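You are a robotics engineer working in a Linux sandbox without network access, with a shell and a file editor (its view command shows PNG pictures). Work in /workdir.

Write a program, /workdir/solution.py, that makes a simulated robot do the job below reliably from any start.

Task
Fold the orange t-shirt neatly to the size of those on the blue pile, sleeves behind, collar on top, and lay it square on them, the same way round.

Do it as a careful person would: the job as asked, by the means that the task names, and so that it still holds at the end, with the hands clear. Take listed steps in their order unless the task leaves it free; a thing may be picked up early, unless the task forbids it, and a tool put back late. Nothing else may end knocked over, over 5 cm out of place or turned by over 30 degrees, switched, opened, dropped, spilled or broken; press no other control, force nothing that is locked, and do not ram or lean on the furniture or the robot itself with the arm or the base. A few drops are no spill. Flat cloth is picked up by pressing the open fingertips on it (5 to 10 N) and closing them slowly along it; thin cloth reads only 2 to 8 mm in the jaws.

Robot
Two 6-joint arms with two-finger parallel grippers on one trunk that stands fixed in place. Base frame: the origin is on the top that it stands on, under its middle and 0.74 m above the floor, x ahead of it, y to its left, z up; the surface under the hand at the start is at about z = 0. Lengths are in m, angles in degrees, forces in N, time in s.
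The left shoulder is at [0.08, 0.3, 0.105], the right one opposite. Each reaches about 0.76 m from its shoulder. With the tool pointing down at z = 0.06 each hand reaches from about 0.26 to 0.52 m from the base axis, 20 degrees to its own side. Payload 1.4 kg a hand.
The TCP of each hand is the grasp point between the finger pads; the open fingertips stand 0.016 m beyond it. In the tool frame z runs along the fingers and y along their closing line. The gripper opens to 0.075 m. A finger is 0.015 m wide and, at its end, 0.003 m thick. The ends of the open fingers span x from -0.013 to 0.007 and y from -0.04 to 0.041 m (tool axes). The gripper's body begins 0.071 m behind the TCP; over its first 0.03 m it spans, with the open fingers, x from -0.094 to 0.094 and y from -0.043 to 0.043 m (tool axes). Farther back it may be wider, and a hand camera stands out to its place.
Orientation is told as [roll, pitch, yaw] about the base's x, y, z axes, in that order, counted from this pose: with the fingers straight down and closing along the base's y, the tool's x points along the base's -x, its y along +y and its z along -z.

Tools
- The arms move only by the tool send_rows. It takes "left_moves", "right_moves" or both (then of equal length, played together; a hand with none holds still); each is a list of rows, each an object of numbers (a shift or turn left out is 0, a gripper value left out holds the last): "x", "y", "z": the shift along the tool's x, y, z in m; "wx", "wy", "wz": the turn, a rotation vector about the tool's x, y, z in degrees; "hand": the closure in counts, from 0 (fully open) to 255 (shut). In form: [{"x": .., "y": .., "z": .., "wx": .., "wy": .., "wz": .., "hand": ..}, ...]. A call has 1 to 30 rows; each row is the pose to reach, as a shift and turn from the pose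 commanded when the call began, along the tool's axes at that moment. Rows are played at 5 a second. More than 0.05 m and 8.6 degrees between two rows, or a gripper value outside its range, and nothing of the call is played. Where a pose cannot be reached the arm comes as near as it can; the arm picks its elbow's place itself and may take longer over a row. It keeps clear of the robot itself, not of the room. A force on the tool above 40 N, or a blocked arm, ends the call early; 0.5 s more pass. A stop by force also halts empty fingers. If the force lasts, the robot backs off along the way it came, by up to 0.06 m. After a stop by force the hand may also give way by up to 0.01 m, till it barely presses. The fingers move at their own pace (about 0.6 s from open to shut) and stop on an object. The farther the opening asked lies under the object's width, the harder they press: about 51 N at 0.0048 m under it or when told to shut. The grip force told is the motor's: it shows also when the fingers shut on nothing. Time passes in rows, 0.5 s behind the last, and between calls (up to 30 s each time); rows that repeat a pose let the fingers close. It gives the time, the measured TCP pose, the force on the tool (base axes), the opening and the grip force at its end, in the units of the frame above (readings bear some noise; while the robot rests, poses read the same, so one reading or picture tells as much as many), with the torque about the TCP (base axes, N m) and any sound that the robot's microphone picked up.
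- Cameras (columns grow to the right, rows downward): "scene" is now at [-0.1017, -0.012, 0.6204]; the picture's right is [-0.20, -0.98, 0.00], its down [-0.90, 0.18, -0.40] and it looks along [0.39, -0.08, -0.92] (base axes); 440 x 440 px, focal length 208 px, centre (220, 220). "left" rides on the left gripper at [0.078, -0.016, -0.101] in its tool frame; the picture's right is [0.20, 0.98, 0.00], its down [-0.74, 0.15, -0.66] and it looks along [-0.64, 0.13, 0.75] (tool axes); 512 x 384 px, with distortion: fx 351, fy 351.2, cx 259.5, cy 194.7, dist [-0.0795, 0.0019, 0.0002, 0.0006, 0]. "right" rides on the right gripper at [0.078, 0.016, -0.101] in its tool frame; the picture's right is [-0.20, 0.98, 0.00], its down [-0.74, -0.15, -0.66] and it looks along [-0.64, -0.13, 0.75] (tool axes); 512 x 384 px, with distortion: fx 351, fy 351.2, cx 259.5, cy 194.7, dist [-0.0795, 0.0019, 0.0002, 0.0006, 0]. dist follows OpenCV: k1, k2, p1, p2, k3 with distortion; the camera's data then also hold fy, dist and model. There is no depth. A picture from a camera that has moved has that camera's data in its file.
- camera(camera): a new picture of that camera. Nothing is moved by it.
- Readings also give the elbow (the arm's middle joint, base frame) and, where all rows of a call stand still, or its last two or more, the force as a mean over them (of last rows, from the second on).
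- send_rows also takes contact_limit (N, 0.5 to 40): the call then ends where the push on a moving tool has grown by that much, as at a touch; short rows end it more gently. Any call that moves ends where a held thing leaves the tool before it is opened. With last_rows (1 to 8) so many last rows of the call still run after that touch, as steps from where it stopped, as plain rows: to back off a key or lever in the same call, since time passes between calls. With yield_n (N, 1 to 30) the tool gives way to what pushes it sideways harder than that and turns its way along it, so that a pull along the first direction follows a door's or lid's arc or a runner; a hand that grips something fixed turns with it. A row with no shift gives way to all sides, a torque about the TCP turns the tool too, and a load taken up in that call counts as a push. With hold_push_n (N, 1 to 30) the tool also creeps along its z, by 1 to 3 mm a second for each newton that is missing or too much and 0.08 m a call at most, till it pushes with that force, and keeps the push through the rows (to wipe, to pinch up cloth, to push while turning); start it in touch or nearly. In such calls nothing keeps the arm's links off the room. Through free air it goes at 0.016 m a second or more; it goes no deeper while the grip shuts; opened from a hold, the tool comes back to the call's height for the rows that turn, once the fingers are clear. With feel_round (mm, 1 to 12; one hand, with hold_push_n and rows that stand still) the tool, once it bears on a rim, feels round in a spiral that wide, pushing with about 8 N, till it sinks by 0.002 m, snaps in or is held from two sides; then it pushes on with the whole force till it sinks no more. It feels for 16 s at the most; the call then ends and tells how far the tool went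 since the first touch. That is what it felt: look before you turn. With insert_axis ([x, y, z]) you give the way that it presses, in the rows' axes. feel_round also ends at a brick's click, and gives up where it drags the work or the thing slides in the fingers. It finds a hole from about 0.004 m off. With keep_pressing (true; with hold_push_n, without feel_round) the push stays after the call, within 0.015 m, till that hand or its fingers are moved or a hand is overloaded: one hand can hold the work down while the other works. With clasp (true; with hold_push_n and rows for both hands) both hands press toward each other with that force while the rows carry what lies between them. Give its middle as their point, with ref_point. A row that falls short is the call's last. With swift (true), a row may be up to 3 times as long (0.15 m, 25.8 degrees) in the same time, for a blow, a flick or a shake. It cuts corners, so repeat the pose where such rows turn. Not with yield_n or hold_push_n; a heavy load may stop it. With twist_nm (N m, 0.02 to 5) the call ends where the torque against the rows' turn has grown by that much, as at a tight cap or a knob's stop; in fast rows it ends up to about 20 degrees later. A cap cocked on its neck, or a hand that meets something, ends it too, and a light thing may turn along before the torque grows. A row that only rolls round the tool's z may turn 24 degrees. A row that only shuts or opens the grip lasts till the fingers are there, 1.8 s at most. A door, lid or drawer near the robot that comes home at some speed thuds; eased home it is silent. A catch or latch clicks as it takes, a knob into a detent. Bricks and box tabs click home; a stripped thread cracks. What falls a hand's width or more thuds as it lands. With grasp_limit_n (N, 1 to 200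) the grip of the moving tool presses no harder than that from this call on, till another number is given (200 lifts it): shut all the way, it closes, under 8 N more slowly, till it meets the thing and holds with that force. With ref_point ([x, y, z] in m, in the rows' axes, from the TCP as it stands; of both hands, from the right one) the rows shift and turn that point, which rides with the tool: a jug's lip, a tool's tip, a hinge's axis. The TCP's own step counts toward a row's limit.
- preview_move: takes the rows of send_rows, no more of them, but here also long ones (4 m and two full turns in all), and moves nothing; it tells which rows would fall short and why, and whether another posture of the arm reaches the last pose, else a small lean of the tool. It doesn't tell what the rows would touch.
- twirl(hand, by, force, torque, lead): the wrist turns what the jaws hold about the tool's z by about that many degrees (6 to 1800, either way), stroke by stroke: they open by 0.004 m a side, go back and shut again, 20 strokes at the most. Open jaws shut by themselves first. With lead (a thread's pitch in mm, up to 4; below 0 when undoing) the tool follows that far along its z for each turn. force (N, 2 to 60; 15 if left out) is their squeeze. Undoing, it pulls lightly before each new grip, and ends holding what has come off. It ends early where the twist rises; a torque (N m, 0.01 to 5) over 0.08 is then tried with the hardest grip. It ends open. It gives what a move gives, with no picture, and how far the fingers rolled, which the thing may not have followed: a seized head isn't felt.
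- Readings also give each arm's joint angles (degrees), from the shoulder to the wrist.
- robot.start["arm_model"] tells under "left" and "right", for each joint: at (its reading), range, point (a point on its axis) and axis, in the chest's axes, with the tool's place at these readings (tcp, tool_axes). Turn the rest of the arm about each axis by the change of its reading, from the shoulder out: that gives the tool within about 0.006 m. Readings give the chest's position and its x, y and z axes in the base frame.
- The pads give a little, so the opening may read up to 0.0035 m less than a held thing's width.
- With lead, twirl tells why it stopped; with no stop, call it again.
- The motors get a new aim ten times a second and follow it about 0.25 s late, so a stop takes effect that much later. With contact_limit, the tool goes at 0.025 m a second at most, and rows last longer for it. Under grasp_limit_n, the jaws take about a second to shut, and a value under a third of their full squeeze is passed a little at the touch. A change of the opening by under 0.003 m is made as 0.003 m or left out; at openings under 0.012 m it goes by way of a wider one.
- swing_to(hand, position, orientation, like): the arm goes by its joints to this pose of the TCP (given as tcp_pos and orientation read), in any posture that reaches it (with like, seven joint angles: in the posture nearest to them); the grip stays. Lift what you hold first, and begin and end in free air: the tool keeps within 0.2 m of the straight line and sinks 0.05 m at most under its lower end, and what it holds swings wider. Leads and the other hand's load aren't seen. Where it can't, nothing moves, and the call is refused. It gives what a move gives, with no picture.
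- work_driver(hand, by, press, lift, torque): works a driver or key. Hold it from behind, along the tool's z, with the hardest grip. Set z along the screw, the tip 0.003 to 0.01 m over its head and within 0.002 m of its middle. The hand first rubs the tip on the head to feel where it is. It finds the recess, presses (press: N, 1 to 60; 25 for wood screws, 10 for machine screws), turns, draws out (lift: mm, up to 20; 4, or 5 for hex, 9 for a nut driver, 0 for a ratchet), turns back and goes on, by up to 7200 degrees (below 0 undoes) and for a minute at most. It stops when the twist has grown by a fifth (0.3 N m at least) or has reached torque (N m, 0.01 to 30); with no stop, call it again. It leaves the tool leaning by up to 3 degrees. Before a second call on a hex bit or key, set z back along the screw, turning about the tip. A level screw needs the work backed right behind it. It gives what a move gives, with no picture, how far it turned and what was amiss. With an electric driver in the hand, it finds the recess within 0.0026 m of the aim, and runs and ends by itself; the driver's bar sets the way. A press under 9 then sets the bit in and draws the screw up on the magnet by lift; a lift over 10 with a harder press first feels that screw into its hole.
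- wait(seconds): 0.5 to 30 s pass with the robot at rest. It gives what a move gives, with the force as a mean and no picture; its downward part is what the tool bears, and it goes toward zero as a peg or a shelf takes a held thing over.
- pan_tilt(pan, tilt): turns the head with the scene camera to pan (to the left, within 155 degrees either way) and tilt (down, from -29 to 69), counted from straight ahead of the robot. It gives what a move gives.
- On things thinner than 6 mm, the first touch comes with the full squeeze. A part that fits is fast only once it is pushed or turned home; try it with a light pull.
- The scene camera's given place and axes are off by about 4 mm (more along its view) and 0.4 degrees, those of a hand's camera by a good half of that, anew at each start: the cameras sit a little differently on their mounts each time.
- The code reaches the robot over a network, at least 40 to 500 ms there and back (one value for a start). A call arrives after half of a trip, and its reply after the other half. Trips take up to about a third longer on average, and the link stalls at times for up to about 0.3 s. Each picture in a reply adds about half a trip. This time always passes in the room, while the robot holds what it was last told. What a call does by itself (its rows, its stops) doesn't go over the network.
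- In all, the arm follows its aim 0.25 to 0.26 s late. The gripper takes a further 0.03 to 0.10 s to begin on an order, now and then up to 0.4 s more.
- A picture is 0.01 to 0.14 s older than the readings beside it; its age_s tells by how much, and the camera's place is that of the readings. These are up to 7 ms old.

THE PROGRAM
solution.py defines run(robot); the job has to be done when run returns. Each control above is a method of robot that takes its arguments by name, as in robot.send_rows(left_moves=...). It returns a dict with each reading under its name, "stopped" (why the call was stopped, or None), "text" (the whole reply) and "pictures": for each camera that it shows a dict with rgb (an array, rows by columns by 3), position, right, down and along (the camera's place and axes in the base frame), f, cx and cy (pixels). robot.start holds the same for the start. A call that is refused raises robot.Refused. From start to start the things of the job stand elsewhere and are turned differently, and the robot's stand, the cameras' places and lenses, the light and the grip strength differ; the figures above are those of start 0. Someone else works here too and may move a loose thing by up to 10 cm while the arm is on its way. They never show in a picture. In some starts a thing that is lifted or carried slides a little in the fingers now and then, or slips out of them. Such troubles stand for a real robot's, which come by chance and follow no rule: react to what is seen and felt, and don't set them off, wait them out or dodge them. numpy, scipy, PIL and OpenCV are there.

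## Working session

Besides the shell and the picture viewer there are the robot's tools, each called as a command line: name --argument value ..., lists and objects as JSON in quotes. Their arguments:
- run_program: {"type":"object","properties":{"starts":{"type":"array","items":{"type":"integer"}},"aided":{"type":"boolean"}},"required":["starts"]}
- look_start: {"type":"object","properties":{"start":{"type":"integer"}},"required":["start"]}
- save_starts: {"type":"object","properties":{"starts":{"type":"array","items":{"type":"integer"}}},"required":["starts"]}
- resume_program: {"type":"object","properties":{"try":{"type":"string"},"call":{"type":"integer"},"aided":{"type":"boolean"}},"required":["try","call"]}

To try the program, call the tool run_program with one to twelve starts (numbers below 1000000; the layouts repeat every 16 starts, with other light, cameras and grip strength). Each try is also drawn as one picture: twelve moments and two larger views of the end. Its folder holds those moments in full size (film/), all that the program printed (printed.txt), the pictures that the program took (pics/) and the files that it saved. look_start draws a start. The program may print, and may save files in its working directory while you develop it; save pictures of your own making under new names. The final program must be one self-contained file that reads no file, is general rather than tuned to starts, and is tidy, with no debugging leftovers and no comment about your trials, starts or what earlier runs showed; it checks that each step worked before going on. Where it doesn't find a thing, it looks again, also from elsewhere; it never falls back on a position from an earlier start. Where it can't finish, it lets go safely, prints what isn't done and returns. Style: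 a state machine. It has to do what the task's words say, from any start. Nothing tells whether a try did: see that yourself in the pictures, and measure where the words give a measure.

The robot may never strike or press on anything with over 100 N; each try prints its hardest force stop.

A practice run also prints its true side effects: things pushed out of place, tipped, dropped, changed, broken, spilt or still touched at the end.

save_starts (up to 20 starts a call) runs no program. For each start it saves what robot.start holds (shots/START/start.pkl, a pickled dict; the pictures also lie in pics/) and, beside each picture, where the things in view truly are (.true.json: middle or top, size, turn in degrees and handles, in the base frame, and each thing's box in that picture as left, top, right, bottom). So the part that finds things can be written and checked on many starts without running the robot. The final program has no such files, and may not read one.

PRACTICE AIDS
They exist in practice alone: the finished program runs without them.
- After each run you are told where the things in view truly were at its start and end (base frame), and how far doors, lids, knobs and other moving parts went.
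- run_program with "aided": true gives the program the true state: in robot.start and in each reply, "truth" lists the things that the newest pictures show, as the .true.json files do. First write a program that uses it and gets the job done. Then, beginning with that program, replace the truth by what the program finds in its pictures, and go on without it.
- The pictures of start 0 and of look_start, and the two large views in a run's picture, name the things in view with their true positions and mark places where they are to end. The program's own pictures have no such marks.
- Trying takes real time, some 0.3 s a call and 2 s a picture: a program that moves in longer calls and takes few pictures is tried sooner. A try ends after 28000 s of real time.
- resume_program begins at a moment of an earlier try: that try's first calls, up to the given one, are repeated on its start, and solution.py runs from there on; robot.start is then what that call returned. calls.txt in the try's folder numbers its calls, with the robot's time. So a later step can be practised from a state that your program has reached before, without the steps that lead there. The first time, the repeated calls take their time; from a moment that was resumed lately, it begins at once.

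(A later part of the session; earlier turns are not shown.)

```bash
cd /workdir && cat src/c_things.py src/d_moves.py
```

```text
# ---------------------------------------------------------------- the things on the table

# Half the outline of a t-shirt lying flat: u to the wearer's left, v from the neck's tips toward the hem.
HALF_SHIRT = np.array([[0.0, 0.012], [0.035, 0.009], [0.055, 0.0], [0.075, 0.015], [0.135, 0.041], [0.19, 0.07],
                       [0.25, 0.108], [0.196, 0.18], [0.16, 0.168], [0.16, 0.425]])
SHIRT_OUTLINE = np.vstack([HALF_SHIRT, HALF_SHIRT[:0:-1] * [-1, 1]])
SHIRT_LENGTH, SHIRT_MIDDLE = 0.425, np.array([0.0, 0.2])
CLOTH_TOP = 0.006


def points_along(polygon, gap):
    ring = np.vstack([polygon, polygon[:1]])
    way = np.r_[0, np.cumsum(np.linalg.norm(np.diff(ring, axis=0), axis=1))]
    return resampled(ring, way, np.arange(0, way[-1], gap))


def filled(polygon):
    return cv2.fillPoly(np.zeros(MAP_SHAPE, np.uint8), [np.round(8 * to_cell(polygon)).astype(np.int32)], 1, shift=3) > 0


def outline_of(patch):
    contours = cv2.findContours(patch.astype(np.uint8), cv2.RETR_EXTERNAL, cv2.CHAIN_APPROX_NONE)[0]
    return from_cell(max(contours, key=len)[:, 0])


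SHIRT_RIM = points_along(SHIRT_OUTLINE, 0.008)


def measure_table(table, picture):
    """Finds how far the robot's own top goes, and whether there is open floor beside it."""
    view = cv2.blur(top_view(picture, 0.0), (3, 3))
    bare = ~cv2.dilate((is_orange(view) | is_blue(view)).astype(np.uint8), disc(5)).astype(bool)
    x, y = MAP_XY[:, 0, 0], MAP_XY[0, :, 1]
    middle = np.abs(y) < 0.25
    colour = np.log(view + 1.0)
    colour -= np.median(colour[bare & middle & ((x > 0.12) & (x < 0.4))[:, None]], axis=0)
    bright = colour[..., 1] > -0.6
    alike = bright & (np.abs(colour[..., 0] - colour[..., 2]) < 0.075)
    ahead = (alike | ~bare)[:, middle].mean(1) > 0.3
    table.far = x[~ahead & (x > 0.3)].min(initial=0.7)
    rows = (x > 0.15) & (x < table.far)
    aside = (alike | ~bare)[rows].mean(0) > 0.4
    for side, sign in SIGN.items():
        table.edge[side] = np.abs(y[~aside & (sign * y > 0.25)]).min(initial=0.5)
        floor = bright[rows][:, np.abs(sign * y - table.edge[side] - 0.05) < 0.03].mean() < 0.3
        table.room[side] = table.edge[side] + (0.09 if floor else -0.01)


def enclosing_oblong(points, toward):
    """The tightest rectangle round most of the points, its axis the nearest to toward."""
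    axes = direction(heading(np.asarray(toward)) + np.radians(np.arange(-45, 45, 0.5)))
    spans = [np.percentile(points @ way.T, [1.5, 98.5], axis=0) for way in (axes, left_of(axes))]
    best = ndimage.gaussian_filter1d(np.ptp(spans[0], axis=0) * np.ptp(spans[1], axis=0), 3, mode="wrap").argmin()
    (along, across), axis = (span[:, best] for span in spans), axes[best]
    return Oblong(along.mean() * axis + across.mean() * left_of(axis), axis, np.ptp(along) / 0.97, np.ptp(across) / 0.97)


def find_pile(picture, top):
    """The blue pile, its axis pointing to the collar; None where it isn't seen."""
    view = top_view(picture, top)
    footprint = blue_patch(view) & blue_patch(top_view(picture, top / 3))
    if footprint.sum() * CELL ** 2 < 0.02:
        return None
    pile = enclosing_oblong(MAP_XY[footprint][::3], [1, 0])
    if pile.width > pile.length:
        pile = Oblong(pile.centre, left_of(pile.axis), pile.width, pile.length)
    shade = np.log(view[..., 2] + 1.0)
    seams = np.maximum(cv2.GaussianBlur(shade, (0, 0), 3) - cv2.GaussianBlur(shade, (0, 0), 1), 0) ** 2
    along, across = np.moveaxis((MAP_XY - pile.centre) @ np.c_[pile.axis, left_of(pile.axis)], -1, 0)
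    inner = (signed_distance(footprint) > 0.016) & (np.abs(across) < 0.055)
    marks = [seams[inner & (np.abs(sign * along - 0.27 * pile.length) < 0.025)].mean() for sign in (1, -1)]
    axis = pile.axis * np.sign(marks[0] - marks[1])
    pile = Oblong(pile.centre + 0.004 * axis, axis, pile.length + 0.028, pile.width + 0.017)    # with neck and rounding
    pile.marks = marks
    return pile


def corners_of(patch):
    """The patch's protruding corners: where each is, the way into the cloth, and how sharp it is (0 to 1)."""
    outline, weights = outline_of(patch), disc(18) / disc(18).sum()
    cover = cv2.filter2D(patch.astype(np.float32), -1, weights)
    centres = cv2.filter2D(MAP_XY * patch[..., None], -1, weights)
    share = ndimage.gaussian_filter1d(sample(cover, outline), 2, mode="wrap")
    tips = (share == ndimage.minimum_filter1d(share, 41, mode="wrap")) & (share < 0.47)
    return [(tip, unit(sample(centres, tip) / sample(cover, tip) - tip), np.clip((0.47 - part) / 0.2, 0, 1))
            for tip, part in zip(outline[tips], share[tips])]


def print_shows(view, patch):
    """Whether the pale print on the shirt's chest is to be seen."""
    red, blue = view[..., 0] + 1.0, view[..., 2]
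    whole = cv2.morphologyEx(patch.astype(np.uint8), cv2.MORPH_CLOSE, disc(6)) > 0
    pale = (1 - blue / red < 0.6 * np.median((1 - blue / red)[patch])) & (red > 0.9 * np.median(red[patch]))
    return (pale & (signed_distance(whole) > 0.005)).sum() * CELL ** 2 > 0.0002


class Shirt:
    """The flat shirt's outline laid over the cloth in a top view, so that as much of their borders agree as can."""

    def __init__(self, view, expected=None, face_up=None):
        self.patch = orange_patch(view)
        self.depth = signed_distance(self.patch)
        fits = [self._refined(*guess) for guess in self._guesses(expected)]
        self.score, self.neck, self.down = max(fits, key=lambda fit: fit[0])
        self.face_up = print_shows(view, self.patch) if face_up is None else face_up
        self.across = left_of(self.down) * (1 if self.face_up else -1)

    def point(self, uv):
        return self.neck + np.asarray(uv) @ [self.across, self.down]

    def own(self, xy):
        return (xy - self.neck) @ np.c_[self.across, self.down]

    def shows(self, uv, radius):
        """The share of the outline round this point that is seen as the cloth's border."""
        near = SHIRT_RIM[np.linalg.norm(SHIRT_RIM - uv, axis=1) < radius]
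        return (np.abs(sample(self.depth, self.point(near))) < 0.011).mean()

    def _guesses(self, expected):
        coarse, half = 3 * CELL, 52
        cloth = cv2.resize(self.patch.astype(np.float32), None, fx=1 / 3, fy=1 / 3, interpolation=cv2.INTER_AREA)
        cloth = np.pad(cloth, half)
        offsets = -coarse * np.stack(np.meshgrid(*[np.arange(-half, half + 1)] * 2, indexing="ij"), -1)
        found = []
        angles = np.radians(np.arange(0, 360, 4)) if expected is None else heading(expected) + np.radians(np.arange(-15, 16, 3))
        for down in direction(angles):
            weights = shirt_weights(offsets @ np.c_[left_of(down), down] + SHIRT_MIDDLE)
            _, score, _, cell = cv2.minMaxLoc(cv2.matchTemplate(cloth, weights.astype(np.float32), cv2.TM_CCORR))
            found.append((score, from_cell(3 * np.array(cell) + 1) - SHIRT_MIDDLE[1] * down, heading(down)))
        scores = np.array([guess[0] for guess in found])
        peaks = np.flatnonzero(scores == ndimage.maximum_filter1d(scores, 7, mode="wrap"))
        return [found[k][1:] for k in peaks[np.argsort(-scores[peaks])[:3]]]

    def _refined(self, neck, angle):
        cloth = MAP_XY[::2, ::2][self.patch[::2, ::2]]

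        def misfit(change):
            down = direction(angle + 5 * change[2])
            return -shirt_weights((cloth - neck - change[:2]) @ np.c_[left_of(down), down]).sum() * (2 * CELL) ** 2

        best = optimize.minimize(misfit, np.zeros(3), method="Nelder-Mead", options={
            "initial_simplex": 0.005 * np.vstack([np.zeros(3), np.eye(3)]), "xatol": 3e-4, "fatol": 1e-3})
        return -best.fun, neck + best.x[:2], direction(angle + 5 * best.x[2])


def weights_by_depth(depth, blur=0.009):
    """Cloth counts just inside the outline and against outside it: summed up, the metres of border that agree."""
    return depth / blur ** 2 * np.exp(-0.5 * (depth / blur) ** 2) - 40 * np.clip(-depth / 0.02 - 0.5, 0, 1)


SHIRT_WEIGHTS = weights_by_depth(signed_distance(filled(SHIRT_OUTLINE + [0.4, -0.2])))


def shirt_weights(uv):
    cells = to_cell(uv + [0.4, -0.2])
    return ndimage.map_coordinates(SHIRT_WEIGHTS, [cells[..., 1], cells[..., 0]], order=1, mode="nearest")


# ---------------------------------------------------------------- handling cloth

PRESS_Z = -0.004                            # aimed at this far under the top, the fingertips press with 5 to 10 N
PRESS_LAG = (0.003, 0.022)                  # and stay above their aim by this much, and this share of their reach
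HEAP_TOP = 0.025
ROLL_LIMIT = np.radians(105)
HANG_CLEAR, SWING_OUT = 0.055, 0.02         # hanging cloth clears the table by this; it is swung out beyond its place


def azimuth(side, xy):
    return heading(np.asarray(xy)[..., :2] - ARM_BASE[side])


def wrist_pose(side, tip, pitch, roll=0.0):
    return tip, wrist_frame(side, tip, np.array([pitch, 0.0, roll]))


PARKED = {side: wrist_pose(side, np.array([0.4, 0.31 * SIGN[side], 0.34]), np.radians(-22)) for side in SIDES}


def park(hands, sides=SIDES):
    """Takes the hands up and out of the scene camera's way."""
    sides = [side for side in sides if side in hands.adrift or np.linalg.norm(hands.tip(side) - PARKED[side][0]) > 0.002]
    up = {side: [(at(hands.tip(side)[:2], max(hands.tip(side)[2], 0.15)), None, FULL_OPENING)] for side in sides}
    if hands.adrift & set(sides):
        hands.follow(up)
        for side in sorted(sides, key=lambda side: -SIGN[side] * hands.tip(side)[1]):
            hands.swing(side, *PARKED[side])
    elif sides:
        hands.follow({side: up[side] + [(*PARKED[side], None)] for side in sides}, step=0.12, swift=True)


class Grip:
    """A pinch at a spot. At a border one finger stays on the spot and the other sweeps in from outside."""

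    def __init__(self, spot, inward, opening=0.048, slack=90, border=True, floor=0.0):
        self.spot, self.inward, self.opening, self.slack, self.border = spot, unit(inward), opening, slack, border
        self.frame, self.floor = None, floor

    def tip(self, frame, opening, z):
        closing = frame[..., 1]
        return at(self.spot, self.floor + z) - closing * (closing[..., :2] @ self.inward)[..., None] * self.border * opening / 2

    def pose(self, opening, z):
        return self.tip(self.frame, opening, z), self.frame, opening

    def choices(self, table, side, goal, turn):
        """The frames that can make it, with their costs; afterwards the hand goes to goal and turns by turn."""
        twist, flip, tilt = (np.radians(values.ravel()) for values in np.meshgrid(
            np.linspace(-self.slack, self.slack, 2 * int(np.ceil(self.slack / 15)) + 1), (-90, 90), np.arange(-50, 51, 5)))
        lean = turned(-at(left_of(self.inward), 0), np.radians(4) * self.border)
        frames = lean @ tool_frame(heading(self.inward) + twist + flip, tilt)
        tips = self.tip(frames, self.opening, 0.0)
        usable = table.usable(side, tips, frames) & table.usable(side, tips + [0, 0, 0.04], frames)
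        roll = solve_arm(side, tips, frames)[0][:, 5]
        last_roll = roll - turn + azimuth(side, goal) - azimuth(side, self.spot)
        costs = 2 * tilt ** 2 + 0.3 * np.abs(tilt) + 0.6 * np.abs(twist) + 0.02 * roll ** 4
        costs += 0.5 * np.maximum(0, np.abs(last_roll) - ROLL_LIMIT)
        best = [k for k in costs.argsort() if usable[k]][:120]
        if not best:
            raise Trouble(f"the {side} hand cannot pinch at {self.spot.round(3)}")
        return frames[best], costs[best]


def choose_frames(hands, grips, goals, turn=0.0):
    """Gives each grip the frame that suits it, the two arms clear of each other."""
    options = {side: grips[side].choices(hands.table, side, goals[side], turn) if side in grips
               else (hands.aim[side][1][None], np.zeros(1)) for side in SIDES}
    balls = {side: arm_balls(side, grips[side].tip(frames, grips[side].opening, 0.02) if side in grips
                             else hands.tip(side)[None], frames) for side, (frames, _) in options.items()}
    room = room_between(balls["left"][:, None], balls["right"])
    costs = options["left"][1][:, None] + options["right"][1] + 60 * np.maximum(0, 0.03 - room)
    best = np.unravel_index(costs.argmin(), costs.shape)
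    if room[best] < 2 * ARM_ROOM:
        raise Trouble("the hands would be in each other's way")
    for side, k in zip(SIDES, best):
        if side in grips:
            grips[side].frame = options[side][0][k]


def pinch(hands, grips, patch):
    """Each hand looks at its spot, presses its open fingertips on it and closes them; an empty one tries again."""
    hands.follow({side: [grip.pose(grip.opening, z) for z in (0.12, 0.07)] for side, grip in grips.items()},
                 step=0.12, swift=True)
    waiting = dict(grips)
    for attempt in range(3):
        hands.follow({side: [grip.pose(grip.opening, 0.032)] for side, grip in waiting.items()})
        for side, grip in waiting.items():
            if attempt > 0:
                grip.spot = grip.spot + 0.009 * grip.inward * grip.border
            elif patch is not None:
                aim_by_sight(hands, side, grip, patch)
        press = dict.fromkeys(waiting, PRESS_Z - 0.002 * attempt)
        hands.follow({side: [grip.pose(grip.opening, z) for z in (0.03, 0.015, 0.005, press[side], press[side])]
                      for side, grip in waiting.items()})
        hands.robot.note("touch", {s: (hands.lag(s).round(4).tolist(), hands.reading[s + "_ft_force"][2]) for s in waiting})  # DBG
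        for side, grip in waiting.items():
            wanted = np.polyval(PRESS_LAG[::-1], np.linalg.norm(grip.spot - ARM_BASE[side])) * (1 + 0.2 * attempt)
            press[side] -= np.clip(wanted + hands.lag(side)[2], -0.012, 0.008 if patch is not None else 0.0)
        steps = int(max(grip.opening for grip in waiting.values()) / 0.0095) + 1
        hands.follow({side: [grip.pose(opening, press[side]) for opening in np.linspace(grip.opening, 0, steps + 1)[1:]]
                      + [grip.pose(0, z) for z in (press[side] + 0.0015, press[side] + 0.003, max(press[side], 0) + 0.006, 0.022)]
                      for side, grip in waiting.items()})
        hands.robot.note("held", {s: hands.width(s) for s in waiting})  # DBG
        waiting = {side: grip for side, grip in grips.items() if not hands.holds(side)}
        if not waiting:
            return
    raise Trouble("the fingers keep closing on nothing")


def aim_by_sight(hands, side, grip, patch):
    """Moves the grip to where this hand's own camera sees its spot."""
    picture = hands.picture(side)
    hidden = finger_pixels(picture, *hands.measured(side), hands.width(side))
    shift, fit = seen_shift(picture, hidden, is_orange, patch, grip.floor + CLOTH_TOP, grip.spot)
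    hands.robot.note("shift", side, shift, "fit %.2f" % fit, "lag", hands.lag(side).round(4), "tilt %.0f" % np.degrees(np.arccos(-grip.frame[2, 2])))  # DBG
    if fit < 0.3:
        raise Trouble("the shirt is no longer where it was seen")
    grip.spot = grip.spot + shift + 0.5 * hands.lag(side)[:2]


def let_go(hands, sides, gap=0.028):
    paths = {}
    for side in sides:
        tip, fingers = hands.tip(side), hands.aim[side][1][:, 2]
        paths[side] = [(tip - back * fingers + [0, 0, up], None, opening) for back, up, opening in (
            (0, 0.002, gap), (0.008, 0.003, gap), (0.03, 0.005, gap), (0.04, 0.035, 0.06))]
    hands.follow(paths)


def fold_over(hands, inward, reach):
    """Carries each pinched edge in an arc over a line that lies reach inward of it, and lets go."""
    paths = {}
    for side, radius in reach.items():
        spot, frame, radius = hands.tip(side)[:2], hands.aim[side][1], radius - 0.004
        lean = np.radians(30) if radius < 0.08 else 0.0
        paths[side] = [(at(spot + radius * (1 - np.cos(angle)) * inward, 0.012 + 0.8 * radius * np.sin(angle)),
                        turned(at(left_of(inward), 0), lean * angle / np.pi) @ frame, None)
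                       for angle in np.radians(np.arange(30, 181, 30))]
    hands.follow(paths, step=0.03)
    let_go(hands, reach)


class Held:
    """Cloth in the hands. A station gives their middle, its height, the slant of their line from y, and the pitch."""

    def __init__(self, hands, sides):
        self.hands, self.sides = hands, sides
        tips = np.array([hands.tip(side)[:2] for side in sides])
        self.middle, self.span = tips.mean(0), np.linalg.norm(tips[0] - tips[-1])
        self.slant = heading(-left_of(tips[0] - tips[-1])) if len(sides) == 2 else 0.0
        self.rolls = {side: wrist_angles(side, *hands.aim[side])[2] - azimuth(side, hands.tip(side)) + self.slant
                      for side in sides}

    def paths(self, stations):
        paths = {side: [] for side in self.sides}
        for middle, z, slant, pitch in stations:
            for side in self.sides:
                tip = at(middle + SIGN[side] * self.span / 2 * left_of(direction(slant)), z)
                roll = np.clip(self.rolls[side] + azimuth(side, tip) - slant, -ROLL_LIMIT, ROLL_LIMIT)
                paths[side].append((*wrist_pose(side, tip, np.radians(pitch), roll), None))
        return paths

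    def go(self, stations, step=0.045, swift=False):
        self.hands.follow(self.paths(stations), step, swift)

    def whole(self):
        return all(self.hands.holds(side) for side in self.sides)

    def measured_span(self):
        return np.linalg.norm(self.hands.measured("left")[0] - self.hands.measured("right")[0])

    def pull_taut(self, station, step):
        """Widens the span till the arms lag behind it."""
        while len(self.sides) == 2 and self.whole() and self.span < 0.55:
            self.hands.robot.note("span %.3f lag %.4f" % (self.span, self.span - self.measured_span()))  # DBG
            if self.span - self.measured_span() > 0.011:
                self.span = self.measured_span() + 0.001
                return
            self.span += step
            self.go([station])

    def hang(self, lay, depth, step):
        """Lifts the cloth free of the table and pulls it taut."""
        middle = np.array([0.4, np.clip(lay.middle[1], -0.08, 0.08)])
        station = (middle, depth + HANG_CLEAR, 0.5 * lay.slant, -25)
        self.go([(self.middle, 0.12, self.slant, -80),
                 ((self.middle + middle) / 2, 0.75 * depth, (self.slant + station[2]) / 2, -45), station], 0.07, swift=True)
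        self.pull_taut(station, step)

    def lay_down(self, lay, depth):
        """Shakes the cloth out, swings its lower end outward, draws it flat toward the robot and lets go."""
        top, start = depth + HANG_CLEAR, max(depth - 0.145, 0.2)
        for short in (0, 0.02, 0.04, 0.07, 0.1):
            far = depth + SWING_OUT - short
            strokes = [(start, top - drop, -25) for drop in (0, 0.09, 0, 0.09, 0, 0, 0)]
            strokes += [(out, top, -25) for out in np.linspace(start, far, 4)[1:]]
            strokes += [(min(z + 0.003, far - 0.75 * (top - z)), z, np.interp(z, (0.08, top), (-80, -25)))
                        for z in np.linspace(top, 0.09, round(top / 0.06))[1:]]
            strokes += [(0.055, 0.055, -83), (0.027, 0.03, -87), (0.01, 0.017, -91), (0.0, 0.006, -95)]
            try:
                rows = self.hands.plan(self.paths([(lay.middle + out * direction(lay.slant), z, lay.slant, pitch)
                                                   for out, z, pitch in strokes]), 0.1, swift=True)
            except Trouble as trouble:
                self.hands.robot.note("lay shortened", short, trouble)  # DBG
                self.span -= short / 4
                continue
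            self.hands.robot.note("lay", lay.middle.round(3), np.degrees(lay.slant).round(), "depth %.3f" % depth, len(strokes), len(rows[self.sides[0]]))  # DBG
            self.hands.play(rows, swift=True)
            return let_go(self.hands, self.sides)
        raise Trouble("the cloth cannot be laid where there is room for it")
```

```bash
cd /workdir && cat src/e_plan.py src/f_job.py
```

```text
# ---------------------------------------------------------------- where to take the shirt and where to lay it

BARRED = 20.0
SHOULDER_HOLD, HEM_HOLD, SLEEVE_HOLD = np.array([[0.12, 0.06], [0.14, 0.405], [0.223, 0.112]])
HANDLES = np.array([SHOULDER_HOLD, SHOULDER_HOLD * [-1, 1], HEM_HOLD * [-1, 1], HEM_HOLD, SLEEVE_HOLD, SLEEVE_HOLD * [-1, 1]])
TOP_HOLDS, HEM_HOLDS, SIDE_HOLDS = [(0, 1), (1, 0), (4, 5), (5, 4)], [(2, 3), (3, 2)], [(0, 3), (3, 0), (1, 2), (2, 1)]
HOLDS = TOP_HOLDS + HEM_HOLDS + SIDE_HOLDS                              # the left hand's handle, then the right one's
FOLD_HOLD = np.array([[0.112, 0.052], [0.112, 0.406]])                  # on the first fold's line: shoulder, hem
SLEEVE_END, HEM_CORNER = np.array([0.245, 0.113]), np.array([0.16, 0.413])
STRIP_SHOULDER = np.array([0.072, 0.053])
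SHIRT_SPOTS = np.vstack([SHIRT_RIM[::4], SHIRT_MIDDLE + 0.55 * (SHIRT_RIM[::8] - SHIRT_MIDDLE)])
ROBOT_FEET = [Oblong((0.06, y), (0, 1), 0.21, 0.1) for y in (0.3, -0.3)] + [Oblong((0.01, 0), (0, 1), 0.1, 0.1)]


class Lay:
    """Where the hands end when they lay cloth down; it then lies beyond them, toward slant. May hold arrays."""

    def __init__(self, middle, slant):
        self.middle, self.slant = middle, slant

    def __getitem__(self, index):
        return Lay(self.middle[index], self.slant[index])

    def place(self, spots):
        """From (to the left along the hands' line, out from it) to the table."""
        out = direction(self.slant)[..., None, :]
        return self.middle[..., None, :] + spots[:, :1] * left_of(out) + spots[:, 1:] * out

    def ends(self, span):
        return dict(zip(SIDES, self.place(np.array([[span / 2, 0], [-span / 2, 0]]))))


def as_held(hold, uv):
    """Points of the shirt in a lay's terms when it is held at these two points; and whether it then lies face up."""
    middle, line = hold.mean(0), unit(hold[0] - hold[1])
    sense = np.sign(left_of(line) @ (SHIRT_MIDDLE - middle))
    return (uv - middle) @ np.c_[line, sense * left_of(line)], sense > 0


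def hanging_depth(hold):
    return as_held(hold, SHIRT_OUTLINE)[0][:, 1].max()


def loose_depth(span):
    """How far down cloth may hang that is held at two unknown points this far apart."""
    return np.clip(0.59 - 0.55 * span, 0.32, 0.43)


class Planner:
    """Knows what each place on the table costs, and the cheapest way from any hold on the shirt to its first fold."""

    def __init__(self, table):
        self.table = table
        x, y = np.moveaxis(MAP_XY, -1, 0)
        self.inside = np.minimum.reduce([table.far - x, table.edge["left"] - y, table.edge["right"] + y])
        self.clear = np.minimum.reduce([thing.distance(MAP_XY) for thing in ROBOT_FEET + [table.pile]])
        self.reach = {side: self._reach(side) for side in SIDES}
        awkward = BARRED * ((self.inside < 0.02) | (self.clear < 0.03)) + 10 * np.maximum(0, 0.06 - self.clear)
        self.pinching = {side: self.reach[side] + awkward for side in SIDES}
        self.lying = 25 * np.clip(1 - self.clear / 0.025, 0, 1) + 4 * np.clip(-self.inside / 0.05 + 0.2, 0, 3)
        x, y, slant = np.meshgrid(np.arange(0.12, 0.42, 0.015), np.arange(-0.3, 0.31, 0.015),
                                  np.radians(np.arange(-70, 71, 7)))
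        self.lays = Lay(np.c_[x.ravel(), y.ravel()], slant.ravel())
        self.collar_hand = "left" if table.pile.centre[1] > 0 else "right"
        self.first_side = SIGN[self.collar_hand]
        self.fold_hold = self.by_hand(FOLD_HOLD * [self.first_side, 1])
        self.fold_lay, self.usual_lay = self._fold_lay(), self.loose_lay(0.34)[0]
        self.to_go, self.best_lay = self._routes()

    def by_hand(self, shoulder_and_hem):
        """The two in the order left hand, right hand."""
        return shoulder_and_hem[::self.first_side]

    def _reach(self, side):
        """How far the tool has to lean to get down at each place, squared."""
        stride = 10
        angles = np.radians(np.stack(np.meshgrid((0, -90, 90), np.arange(-130, -39, 9), (-25, 0, 25),
                                                 indexing="ij"), -1)[..., [1, 2, 0]].reshape(3, -1, 3))
        spots = at(MAP_XY[stride // 2::stride, stride // 2::stride], 0.0)
        near = np.linalg.norm(spots[..., :2] - ARM_BASE[side], axis=-1) < 0.7
        tips, angles = np.broadcast_arrays(spots[near][:, None, None], angles)
        frames = wrist_frame(side, tips, angles)
        lean = np.where(self.table.usable(side, tips, frames), np.arccos(-frames[..., 2, 2].clip(-1, 1)), 9).min(-1)
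        costs = np.full(near.shape, BARRED)
        costs[near] = np.minimum(BARRED, 0.8 * (lean[:, 0] ** 2 + lean[:, 1:].min(-1) ** 2))
        costs += 10 * np.maximum(0, np.linalg.norm(spots[..., :2] - ARM_BASE[side], axis=-1) - 0.5)
        return cv2.resize(costs, MAP_SHAPE[::-1])

    def pair_cost(self, left, right):
        slant = heading(-left_of(left - right))
        return (sample(self.pinching["left"], left) + sample(self.pinching["right"], right)
                + 0.2 * slant ** 2 + BARRED * (np.abs(slant) > np.radians(100)))

    def lay_costs(self, span, depth, spots):
        """For each lay: the hands' reach at both ends of their way, and the room that the cloth finds."""
        costs = sample(self.lying, self.lays.place(spots)).mean(-1) + 0.15 * self.lays.slant ** 2
        for side, sign in SIGN.items():
            end, top = np.moveaxis(self.lays.place(np.array([[sign * span / 2, 0], [sign * span / 2, depth + SWING_OUT]])), 1, 0)
            stretch = np.hypot(np.linalg.norm(top - ARM_BASE[side], axis=-1) - SHOULDER[0], depth + HANG_CLEAR - SHOULDER[1])
            costs += 0.7 * sample(self.pinching[side], end) + 30 * np.maximum(0, stretch - 0.715)
            costs += 60 * np.maximum(0, sign * top[:, 1] + 0.07 - self.table.room[side])
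            costs += 30 * np.maximum(0, 0.27 - np.linalg.norm(top - ARM_BASE[side], axis=-1))
        return costs

    def _hold_costs(self, hold):
        spots = as_held(hold, SHIRT_SPOTS)[0]
        spots[:, 1] = np.abs(spots[:, 1])
        return self.lay_costs(np.linalg.norm(hold[0] - hold[1]), hanging_depth(hold), spots)

    def _placed(self, hold, uv):
        return np.moveaxis(self.lays.place(as_held(hold, uv)[0]), 1, 0)

    def loose_lay(self, span):
        """The lay for cloth of unknown shape, with its far corners on the table and in reach, and the span for it."""
        options = []
        for used in np.linspace(span, min(span, 0.34), 5):
            spots = np.array([[along * min(used, 0.55 - 0.7 * out), out] for along in np.linspace(-0.54, 0.54, 7) for out in (0, 0.1, 0.2, 0.3)])
            far = self.lays.place(spots[3::4])
            costs = np.minimum(*(sample(self.reach[side], far) for side in SIDES)).clip(0, 2).mean(-1)
            costs += self.lay_costs(used, loose_depth(span), spots) + 12 * (span - used)
            options.append((costs.min(), self.lays[costs.argmin()], used))
        return min(options, key=lambda option: option[0])[1:]

    def _fold_lay(self):
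        """The first fold's lay leaves the other side in reach, and the shoulders in reach of both hands."""
        hold, second = self.fold_hold, np.array([SLEEVE_END, HEM_CORNER]) * [-self.first_side, 1]
        costs = self._hold_costs(hold)
        for side, spot in zip(SIDES, self._placed(hold, self.by_hand(second))):
            costs += sample(self.reach[side], spot) + 15 * np.maximum(0, 0.025 - sample(self.inside, spot))
            costs += 30 * np.maximum(0, 0.04 - sample(self.clear, spot))
        one, two = self._placed(hold, np.array([STRIP_SHOULDER, STRIP_SHOULDER * [-1, 1]]))
        costs += np.minimum(self.pair_cost(one, two), self.pair_cost(two, one))
        return self.lays[costs.argmin()]

    def _routes(self):
        """For each hold: the cost of getting from it to the first fold, and the lay that leads there."""
        own, onward, folding = [], [], []
        for hold in HOLDS:
            points = HANDLES[list(hold)]
            own.append(1 + self._hold_costs(points))
            handles = self._placed(points, HANDLES)
            onward.append([self.pair_cost(handles[left], handles[right]) + BARRED * (hold in TOP_HOLDS and (left, right) not in HEM_HOLDS)
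                           for left, right in HOLDS])
            ready = as_held(points, points)[1] and hold not in TOP_HOLDS and (self.first_side < 0) not in hold
            folding.append(2 * self.pair_cost(*self._placed(points, self.fold_hold)) + (0 if ready else np.inf))
        to_go = np.full(len(HOLDS), np.inf)
        for _ in range(4):
            totals = np.array(own) + np.minimum(folding, (np.array(onward) + to_go[:, None]).min(1))
            to_go = totals.min(1)
        return to_go, self.lays[totals.argmin(1)]


# ---------------------------------------------------------------- the job

STRIP_WIDTH = 0.185
CORNER_BITE = 0.028
HEAP_AREA = 0.042
MOST_LAYS, MOST_TROUBLES = 14, 8


class Take:
    """A way to take the shirt up: the state that does it, the grips, and where the shirt is then laid."""

    def __init__(self, state, grips, lay, hold=None, trusts=None):
        self.state, self.grips, self.lay, self.hold, self.trusts = state, grips, lay, hold, trusts

    def feasible(self, hands):
        spots = [grip.spot for grip in self.grips.values()]
        line = spots[0] - spots[-1]
        turn = self.lay.slant - heading(-left_of(line)) if line.any() else 0.0
        try:
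            choose_frames(hands, self.grips, self.lay.ends(np.linalg.norm(line)), turn)
        except Trouble:
            return False
        return True

    def repeats(self, missed):
        spots = [grip.spot for grip in self.grips.values()]
        return any(len(old) == len(spots) and np.abs(np.subtract(old, spots)).max() < 0.02 for old in missed)


class Job:
    """The state machine: each state is a method that does one step and returns the next state."""

    def __init__(self, robot):
        self.robot, self.table = robot, Table()
        self.hands = Hands(robot, self.table)
        self.planner = self.picture = self.shirt = self.take = None
        self.expected = None                # the way from collar to hem, where the last lay tells it
        self.missed = []                    # spots at which the cloth, as it lies now, could not be pinched
        self.ends = []                      # where the hands last let go, and how surely each held a corner
        self.holds_used = []
        self.lays = 0

    def look(self):
        """A top view with the hands out of the way; notices when the pile has been moved."""
        park(self.hands)
        self.picture = picture = self.hands.picture("scene")
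        if self.planner is None:
            measure_table(self.table, picture)
        pile = find_pile(picture, self.table.pile_top)
        if pile is not None and (self.planner is None or pile.length * pile.width > 0.036
                                 and np.linalg.norm(pile.centre - self.table.pile.centre) > 0.02):
            self.table.pile = pile
            self.planner = Planner(self.table)
            self.robot.note("pile", pile.centre.round(3), np.degrees(heading(pile.axis)).round(), pile.length, pile.width, self.table.far, self.table.edge, self.table.room)  # DBG
        return top_view(picture, CLOTH_TOP)

    def survey(self):
        self.robot.pan_tilt(pan=0, tilt=55)
        return self.assess

    def assess(self):
        """Chooses the best thing to do with the shirt as it lies, of those that the arms can do."""
        view = self.look()
        self.shirt = shirt = Shirt(view, self.expected)
        if shirt.score < 0.55 and self.expected is not None:
            self.shirt, self.expected = shirt, _ = Shirt(view), None
        corners = corners_of(shirt.patch)
        self.robot.note("FIT %.2f up %d exp %d" % (shirt.score, shirt.face_up, self.expected is not None), [float(round(shirt.shows(uv, 0.05), 2)) for uv in HANDLES], "hem %.2f" % shirt.shows([0, SHIRT_LENGTH], 0.15))  # DBG
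        self.lays += 1
        if self.lays > MOST_LAYS: return None
        for self.take in itertools.chain(self.takes_to_fold(), self.takes_to_turn(corners), self.takes_to_spread(view)):
            if self.take.feasible(self.hands) and not self.take.repeats(self.missed):
                save_top(self.robot, view, "%s%s_%.2f%s" % (self.take.state.__name__[:4], "" if self.take.hold is None else "%d%d" % HOLDS[self.take.hold], shirt.score, "U" if shirt.face_up else "D"), [g.spot for g in self.take.grips.values()], [shirt.point(SHIRT_OUTLINE)] if shirt.score > 0.55 else [])  # DBG
                return self.take.state
        raise Trouble("no hand can get at the shirt")

    def takes_to_fold(self):
        shirt, hold = self.shirt, self.planner.fold_hold
        if (shirt.face_up and shirt.score > 0.8 and min(shirt.shows(uv, 0.06) for uv in hold) > 0.75
                and self.planner.pair_cost(*shirt.point(hold)) < 3):
            grips = [Grip(spot, shirt.across, opening=0.04, slack=15, border=False) for spot in shirt.point(hold)]
            yield Take(self.fold_first_side, dict(zip(SIDES, grips)), self.planner.fold_lay)

    def takes_to_turn(self, corners):
        """Two of the shoulders, sleeves and hem corners, those first that lead to the first fold soonest."""
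        shirt, handles = self.shirt, {}
        for k, uv in enumerate(HANDLES if shirt.score > (0.66 if self.expected is None else 0.55) else []):
            spot = shirt.point(uv)
            tip, inward, _ = min(corners, key=lambda corner: np.linalg.norm(corner[0] + CORNER_BITE * corner[1] - spot))
            astray = np.linalg.norm(tip + CORNER_BITE * inward - spot)
            if k < 2 and shirt.shows(uv, 0.045) > 0.8:
                handles[k] = Grip(spot, shirt.down)
            elif k >= 4 and astray < 0.06 or k in (2, 3) and astray < 0.04 and shirt.shows([0, SHIRT_LENGTH], 0.15) > 0.5:
                handles[k] = Grip(tip + CORNER_BITE * inward, inward)
        costs = {k: self.planner.to_go[k] + 0.7 * self.holds_used.count(k) + self.planner.pair_cost(handles[left].spot, handles[right].spot)
                 for k, (left, right) in enumerate(HOLDS) if left in handles and right in handles}
        self.robot.note("holds", {HOLDS[k]: float(c.round(1)) for k, c in costs.items()})  # DBG
        for k in sorted(costs, key=costs.get):
            if costs[k] < BARRED:
                yield Take(self.turn_over, {side: handles[end] for side, end in zip(SIDES, HOLDS[k])}, self.planner.best_lay[k], hold=k)

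    def takes_to_spread(self, view):
        """Two points far apart that are likely corners of the shirt, or else one that a hand can get."""
        heaped = self.shirt.patch.sum() * CELL ** 2 < HEAP_AREA
        tips, inwards, sharpness = map(np.array, zip(*corners_of(orange_patch(top_view(self.picture, HEAP_TOP)) if heaped else self.shirt.patch)))
        grips = [Grip(tip + 0.035 * inward, inward, 0.065, floor=0.008) if heaped else Grip(tip + CORNER_BITE * inward, inward)
                 for tip, inward in zip(tips, inwards)]
        hung = distance_to_segment(tips, self.ends[0][0], self.ends[-1][0] + 1e-6) if self.ends else np.ones(len(tips))
        trusts, fresh = 0.3 * sharpness + 0.7 * hung / hung.max(), np.ones(len(tips), bool)
        for end, trust in self.ends:
            held = np.linalg.norm(tips - end, axis=1) < 0.06
            trusts[held], fresh[held] = trust * (0.8 + 0.2 * sharpness[held]), False
        merits = {}
        for i, j in itertools.permutations(range(len(grips)), 2):
            span = np.linalg.norm(grips[i].spot - grips[j].spot)
            if span > 0.12 and (fresh[i] or fresh[j]):
                merits[("left", i), ("right", j)] = (trusts[i] + trusts[j] + min(span, 0.45)
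                                                     - 0.5 * self.planner.pair_cost(grips[i].spot, grips[j].spot))
        for side, k in itertools.product(SIDES, range(len(grips))):
            merits[(side, k),] = trusts[k] - 2 - 0.3 * sample(self.planner.pinching[side], grips[k].spot)
        self.robot.note("corners", [(g.spot.round(2).tolist(), float(round(t, 2))) for g, t in zip(grips, trusts)], max(merits, key=merits.get))  # DBG
        for picks in sorted(merits, key=merits.get, reverse=True):
            yield Take(self.spread, {side: grips[k] for side, k in picks}, self.planner.usual_lay, trusts=[trusts[k] for _, k in picks])

    def pick_up(self):
        self.missed.append([grip.spot for grip in self.take.grips.values()])
        pinch(self.hands, self.take.grips, self.shirt.patch if self.shirt.patch.sum() * CELL ** 2 >= HEAP_AREA else None)
        self.ends, self.missed, self.expected = [], [], None
        return Held(self.hands, tuple(self.take.grips))

    def spread(self):
        """Hangs the cloth up by two of its corners and lays it out."""
        held = self.pick_up()
        held.hang(self.take.lay, 0.43, 0.04)
        wide, depth = held.span > 0.455, loose_depth(held.span)
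        lay, held.span = self.planner.loose_lay(held.span)
        held.lay_down(lay, depth)
        self.ends = [(lay.ends(held.span)[side], trust * (0.95 if wide else 0.55)) for side, trust in zip(held.sides, self.take.trusts)]
        return self.assess

    def turn_over(self):
        """Hangs the shirt up by shoulders or hem corners and lays it down flat."""
        lay, hold = self.take.lay, HANDLES[list(HOLDS[self.take.hold])]
        depth = hanging_depth(hold)
        self.holds_used.append(self.take.hold)
        held = self.pick_up()
        held.hang(lay, depth, 0.015)
        held.lay_down(lay, depth)
        self.ends = [(end, 0.6) for end in lay.ends(held.span).values()]
        self.expected = unit(np.subtract(*lay.place(as_held(hold, np.array([[0, 1], [0, 0]]))[0])))
        return self.assess

    def fold_first_side(self):
        """Hangs the shirt up by the first fold's line and lays it face down, that side on its back."""
        depth = hanging_depth(self.planner.fold_hold)
        held = self.pick_up()
        held.hang(self.take.lay, depth, 0.008)
        held.lay_down(self.take.lay, depth)
        return self.fold_second_side

    def fold_second_side(self):
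        """Takes the far sleeve and hem corner and turns that side over."""
        view, planner = self.look(), self.planner
        shirt = Shirt(view, -planner.first_side * left_of(direction(planner.fold_lay.slant)), face_up=False)
        u, v = (shirt.own(outline_of(shirt.patch)) * [planner.first_side, 1]).T
        on_edge = (u > 0.04) & (v > 0.06) & (v < 0.39)
        slope, offset = np.polyfit(v[on_edge], u[on_edge], 1)
        edge = offset + slope * np.array([0.05, 0.41])
        line = shirt.point(np.c_[planner.first_side * (edge - edge.mean() - STRIP_WIDTH / 2), [0.05, 0.41]])
        inward = planner.first_side * shirt.across
        line += 0.5 * (edge.mean() - STRIP_WIDTH / 2) * inward
        sleeve, hem = np.argmax(-u - (v > 0.22)), np.argmax(v - u)
        spots = shirt.point(np.array([[u[sleeve] + 0.028, v[sleeve]], [u[hem] + 0.02, v[hem] - 0.014]]) * [planner.first_side, 1])
        self.robot.note("FOLD1 fit %.2f" % shirt.score, "edge", edge.round(3), "dev %.3f" % np.abs(u - offset - slope * v)[on_edge].max(), "sleeve", u[sleeve], v[sleeve], "hem", u[hem], v[hem])  # DBG
        save_top(self.robot, view, "second_%.2f" % shirt.score, spots, [shirt.point(SHIRT_OUTLINE), line])  # DBG
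        if np.abs(edge - STRIP_WIDTH / 2).max() > 0.03 or u[hem] > -0.13 or v[hem] < 0.39:
            return self.assess
        grips = {side: Grip(spot, inward, opening=0.04, slack=25) for side, spot in zip(SIDES, planner.by_hand(spots))}
        reach = {side: distance_to_segment(grip.spot, *(line + [[-1], [1]] * (line[1] - line[0])))[0] for side, grip in grips.items()}
        choose_frames(self.hands, grips, {side: grip.spot + 2 * reach[side] * inward for side, grip in grips.items()})
        pinch(self.hands, grips, shirt.patch)
        fold_over(self.hands, inward, reach)
        return self.inspect_strip

    def inspect_strip(self):
        view = self.look()
        patch = orange_patch(view)
        strip = enclosing_oblong(MAP_XY[patch][::3], self.planner.first_side * left_of(direction(self.planner.fold_lay.slant)))
        self.robot.note("STRIP", strip.centre.round(3), np.degrees(heading(strip.axis)).round(), "%.3f x %.3f fill %.2f" % (strip.length, strip.width, patch.sum() * CELL ** 2 / strip.length / strip.width))  # DBG
        save_top(self.robot, view, "strip", [], [[strip.point(a * strip.length / 2, b * strip.width / 2) for a, b in ((1, 1), (1, -1), (-1, -1), (-1, 1), (1, 1))]])  # DBG
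        return None

    def recover(self):
        """Lays down what the hands hold and opens them."""
        hands = self.hands
        holding = tuple(side for side in SIDES if hands.holds(side))
        height = max((hands.tip(side)[2] for side in holding), default=0)
        try:
            if height > 0.15:
                park(hands, [side for side in SIDES if side not in holding])
                held = Held(hands, holding)
                lay, held.span = self.planner.loose_lay(held.span)
                held.lay_down(lay, np.clip(height - HANG_CLEAR, 0.3, 0.42))
        finally:
            hands.follow({side: [(hands.tip(side) + [0, 0, 0.003], None, FULL_OPENING)] * 3 for side in SIDES})
        return self.assess


def run(robot):
    robot = Spy(robot)  # DBG
    job = Job(robot)
    state, troubles = job.survey, 0
    while state is not None and troubles < MOST_TROUBLES:
        robot.note("STATE", state.__name__)  # DBG
        if robot.clock > TIME_CAP: break  # DBG
        try:
            state = state()
        except (Trouble, robot.r.Refused) as trouble:
            robot.note("TROUBLE", trouble)  # DBG
            print(f"{state.__name__}: {trouble}")
            state, troubles = job.recover, troubles + 1
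        except Exception:  # DBG
            robot.note("EXC", traceback.format_exc()); print("EXC"); break  # DBG
```

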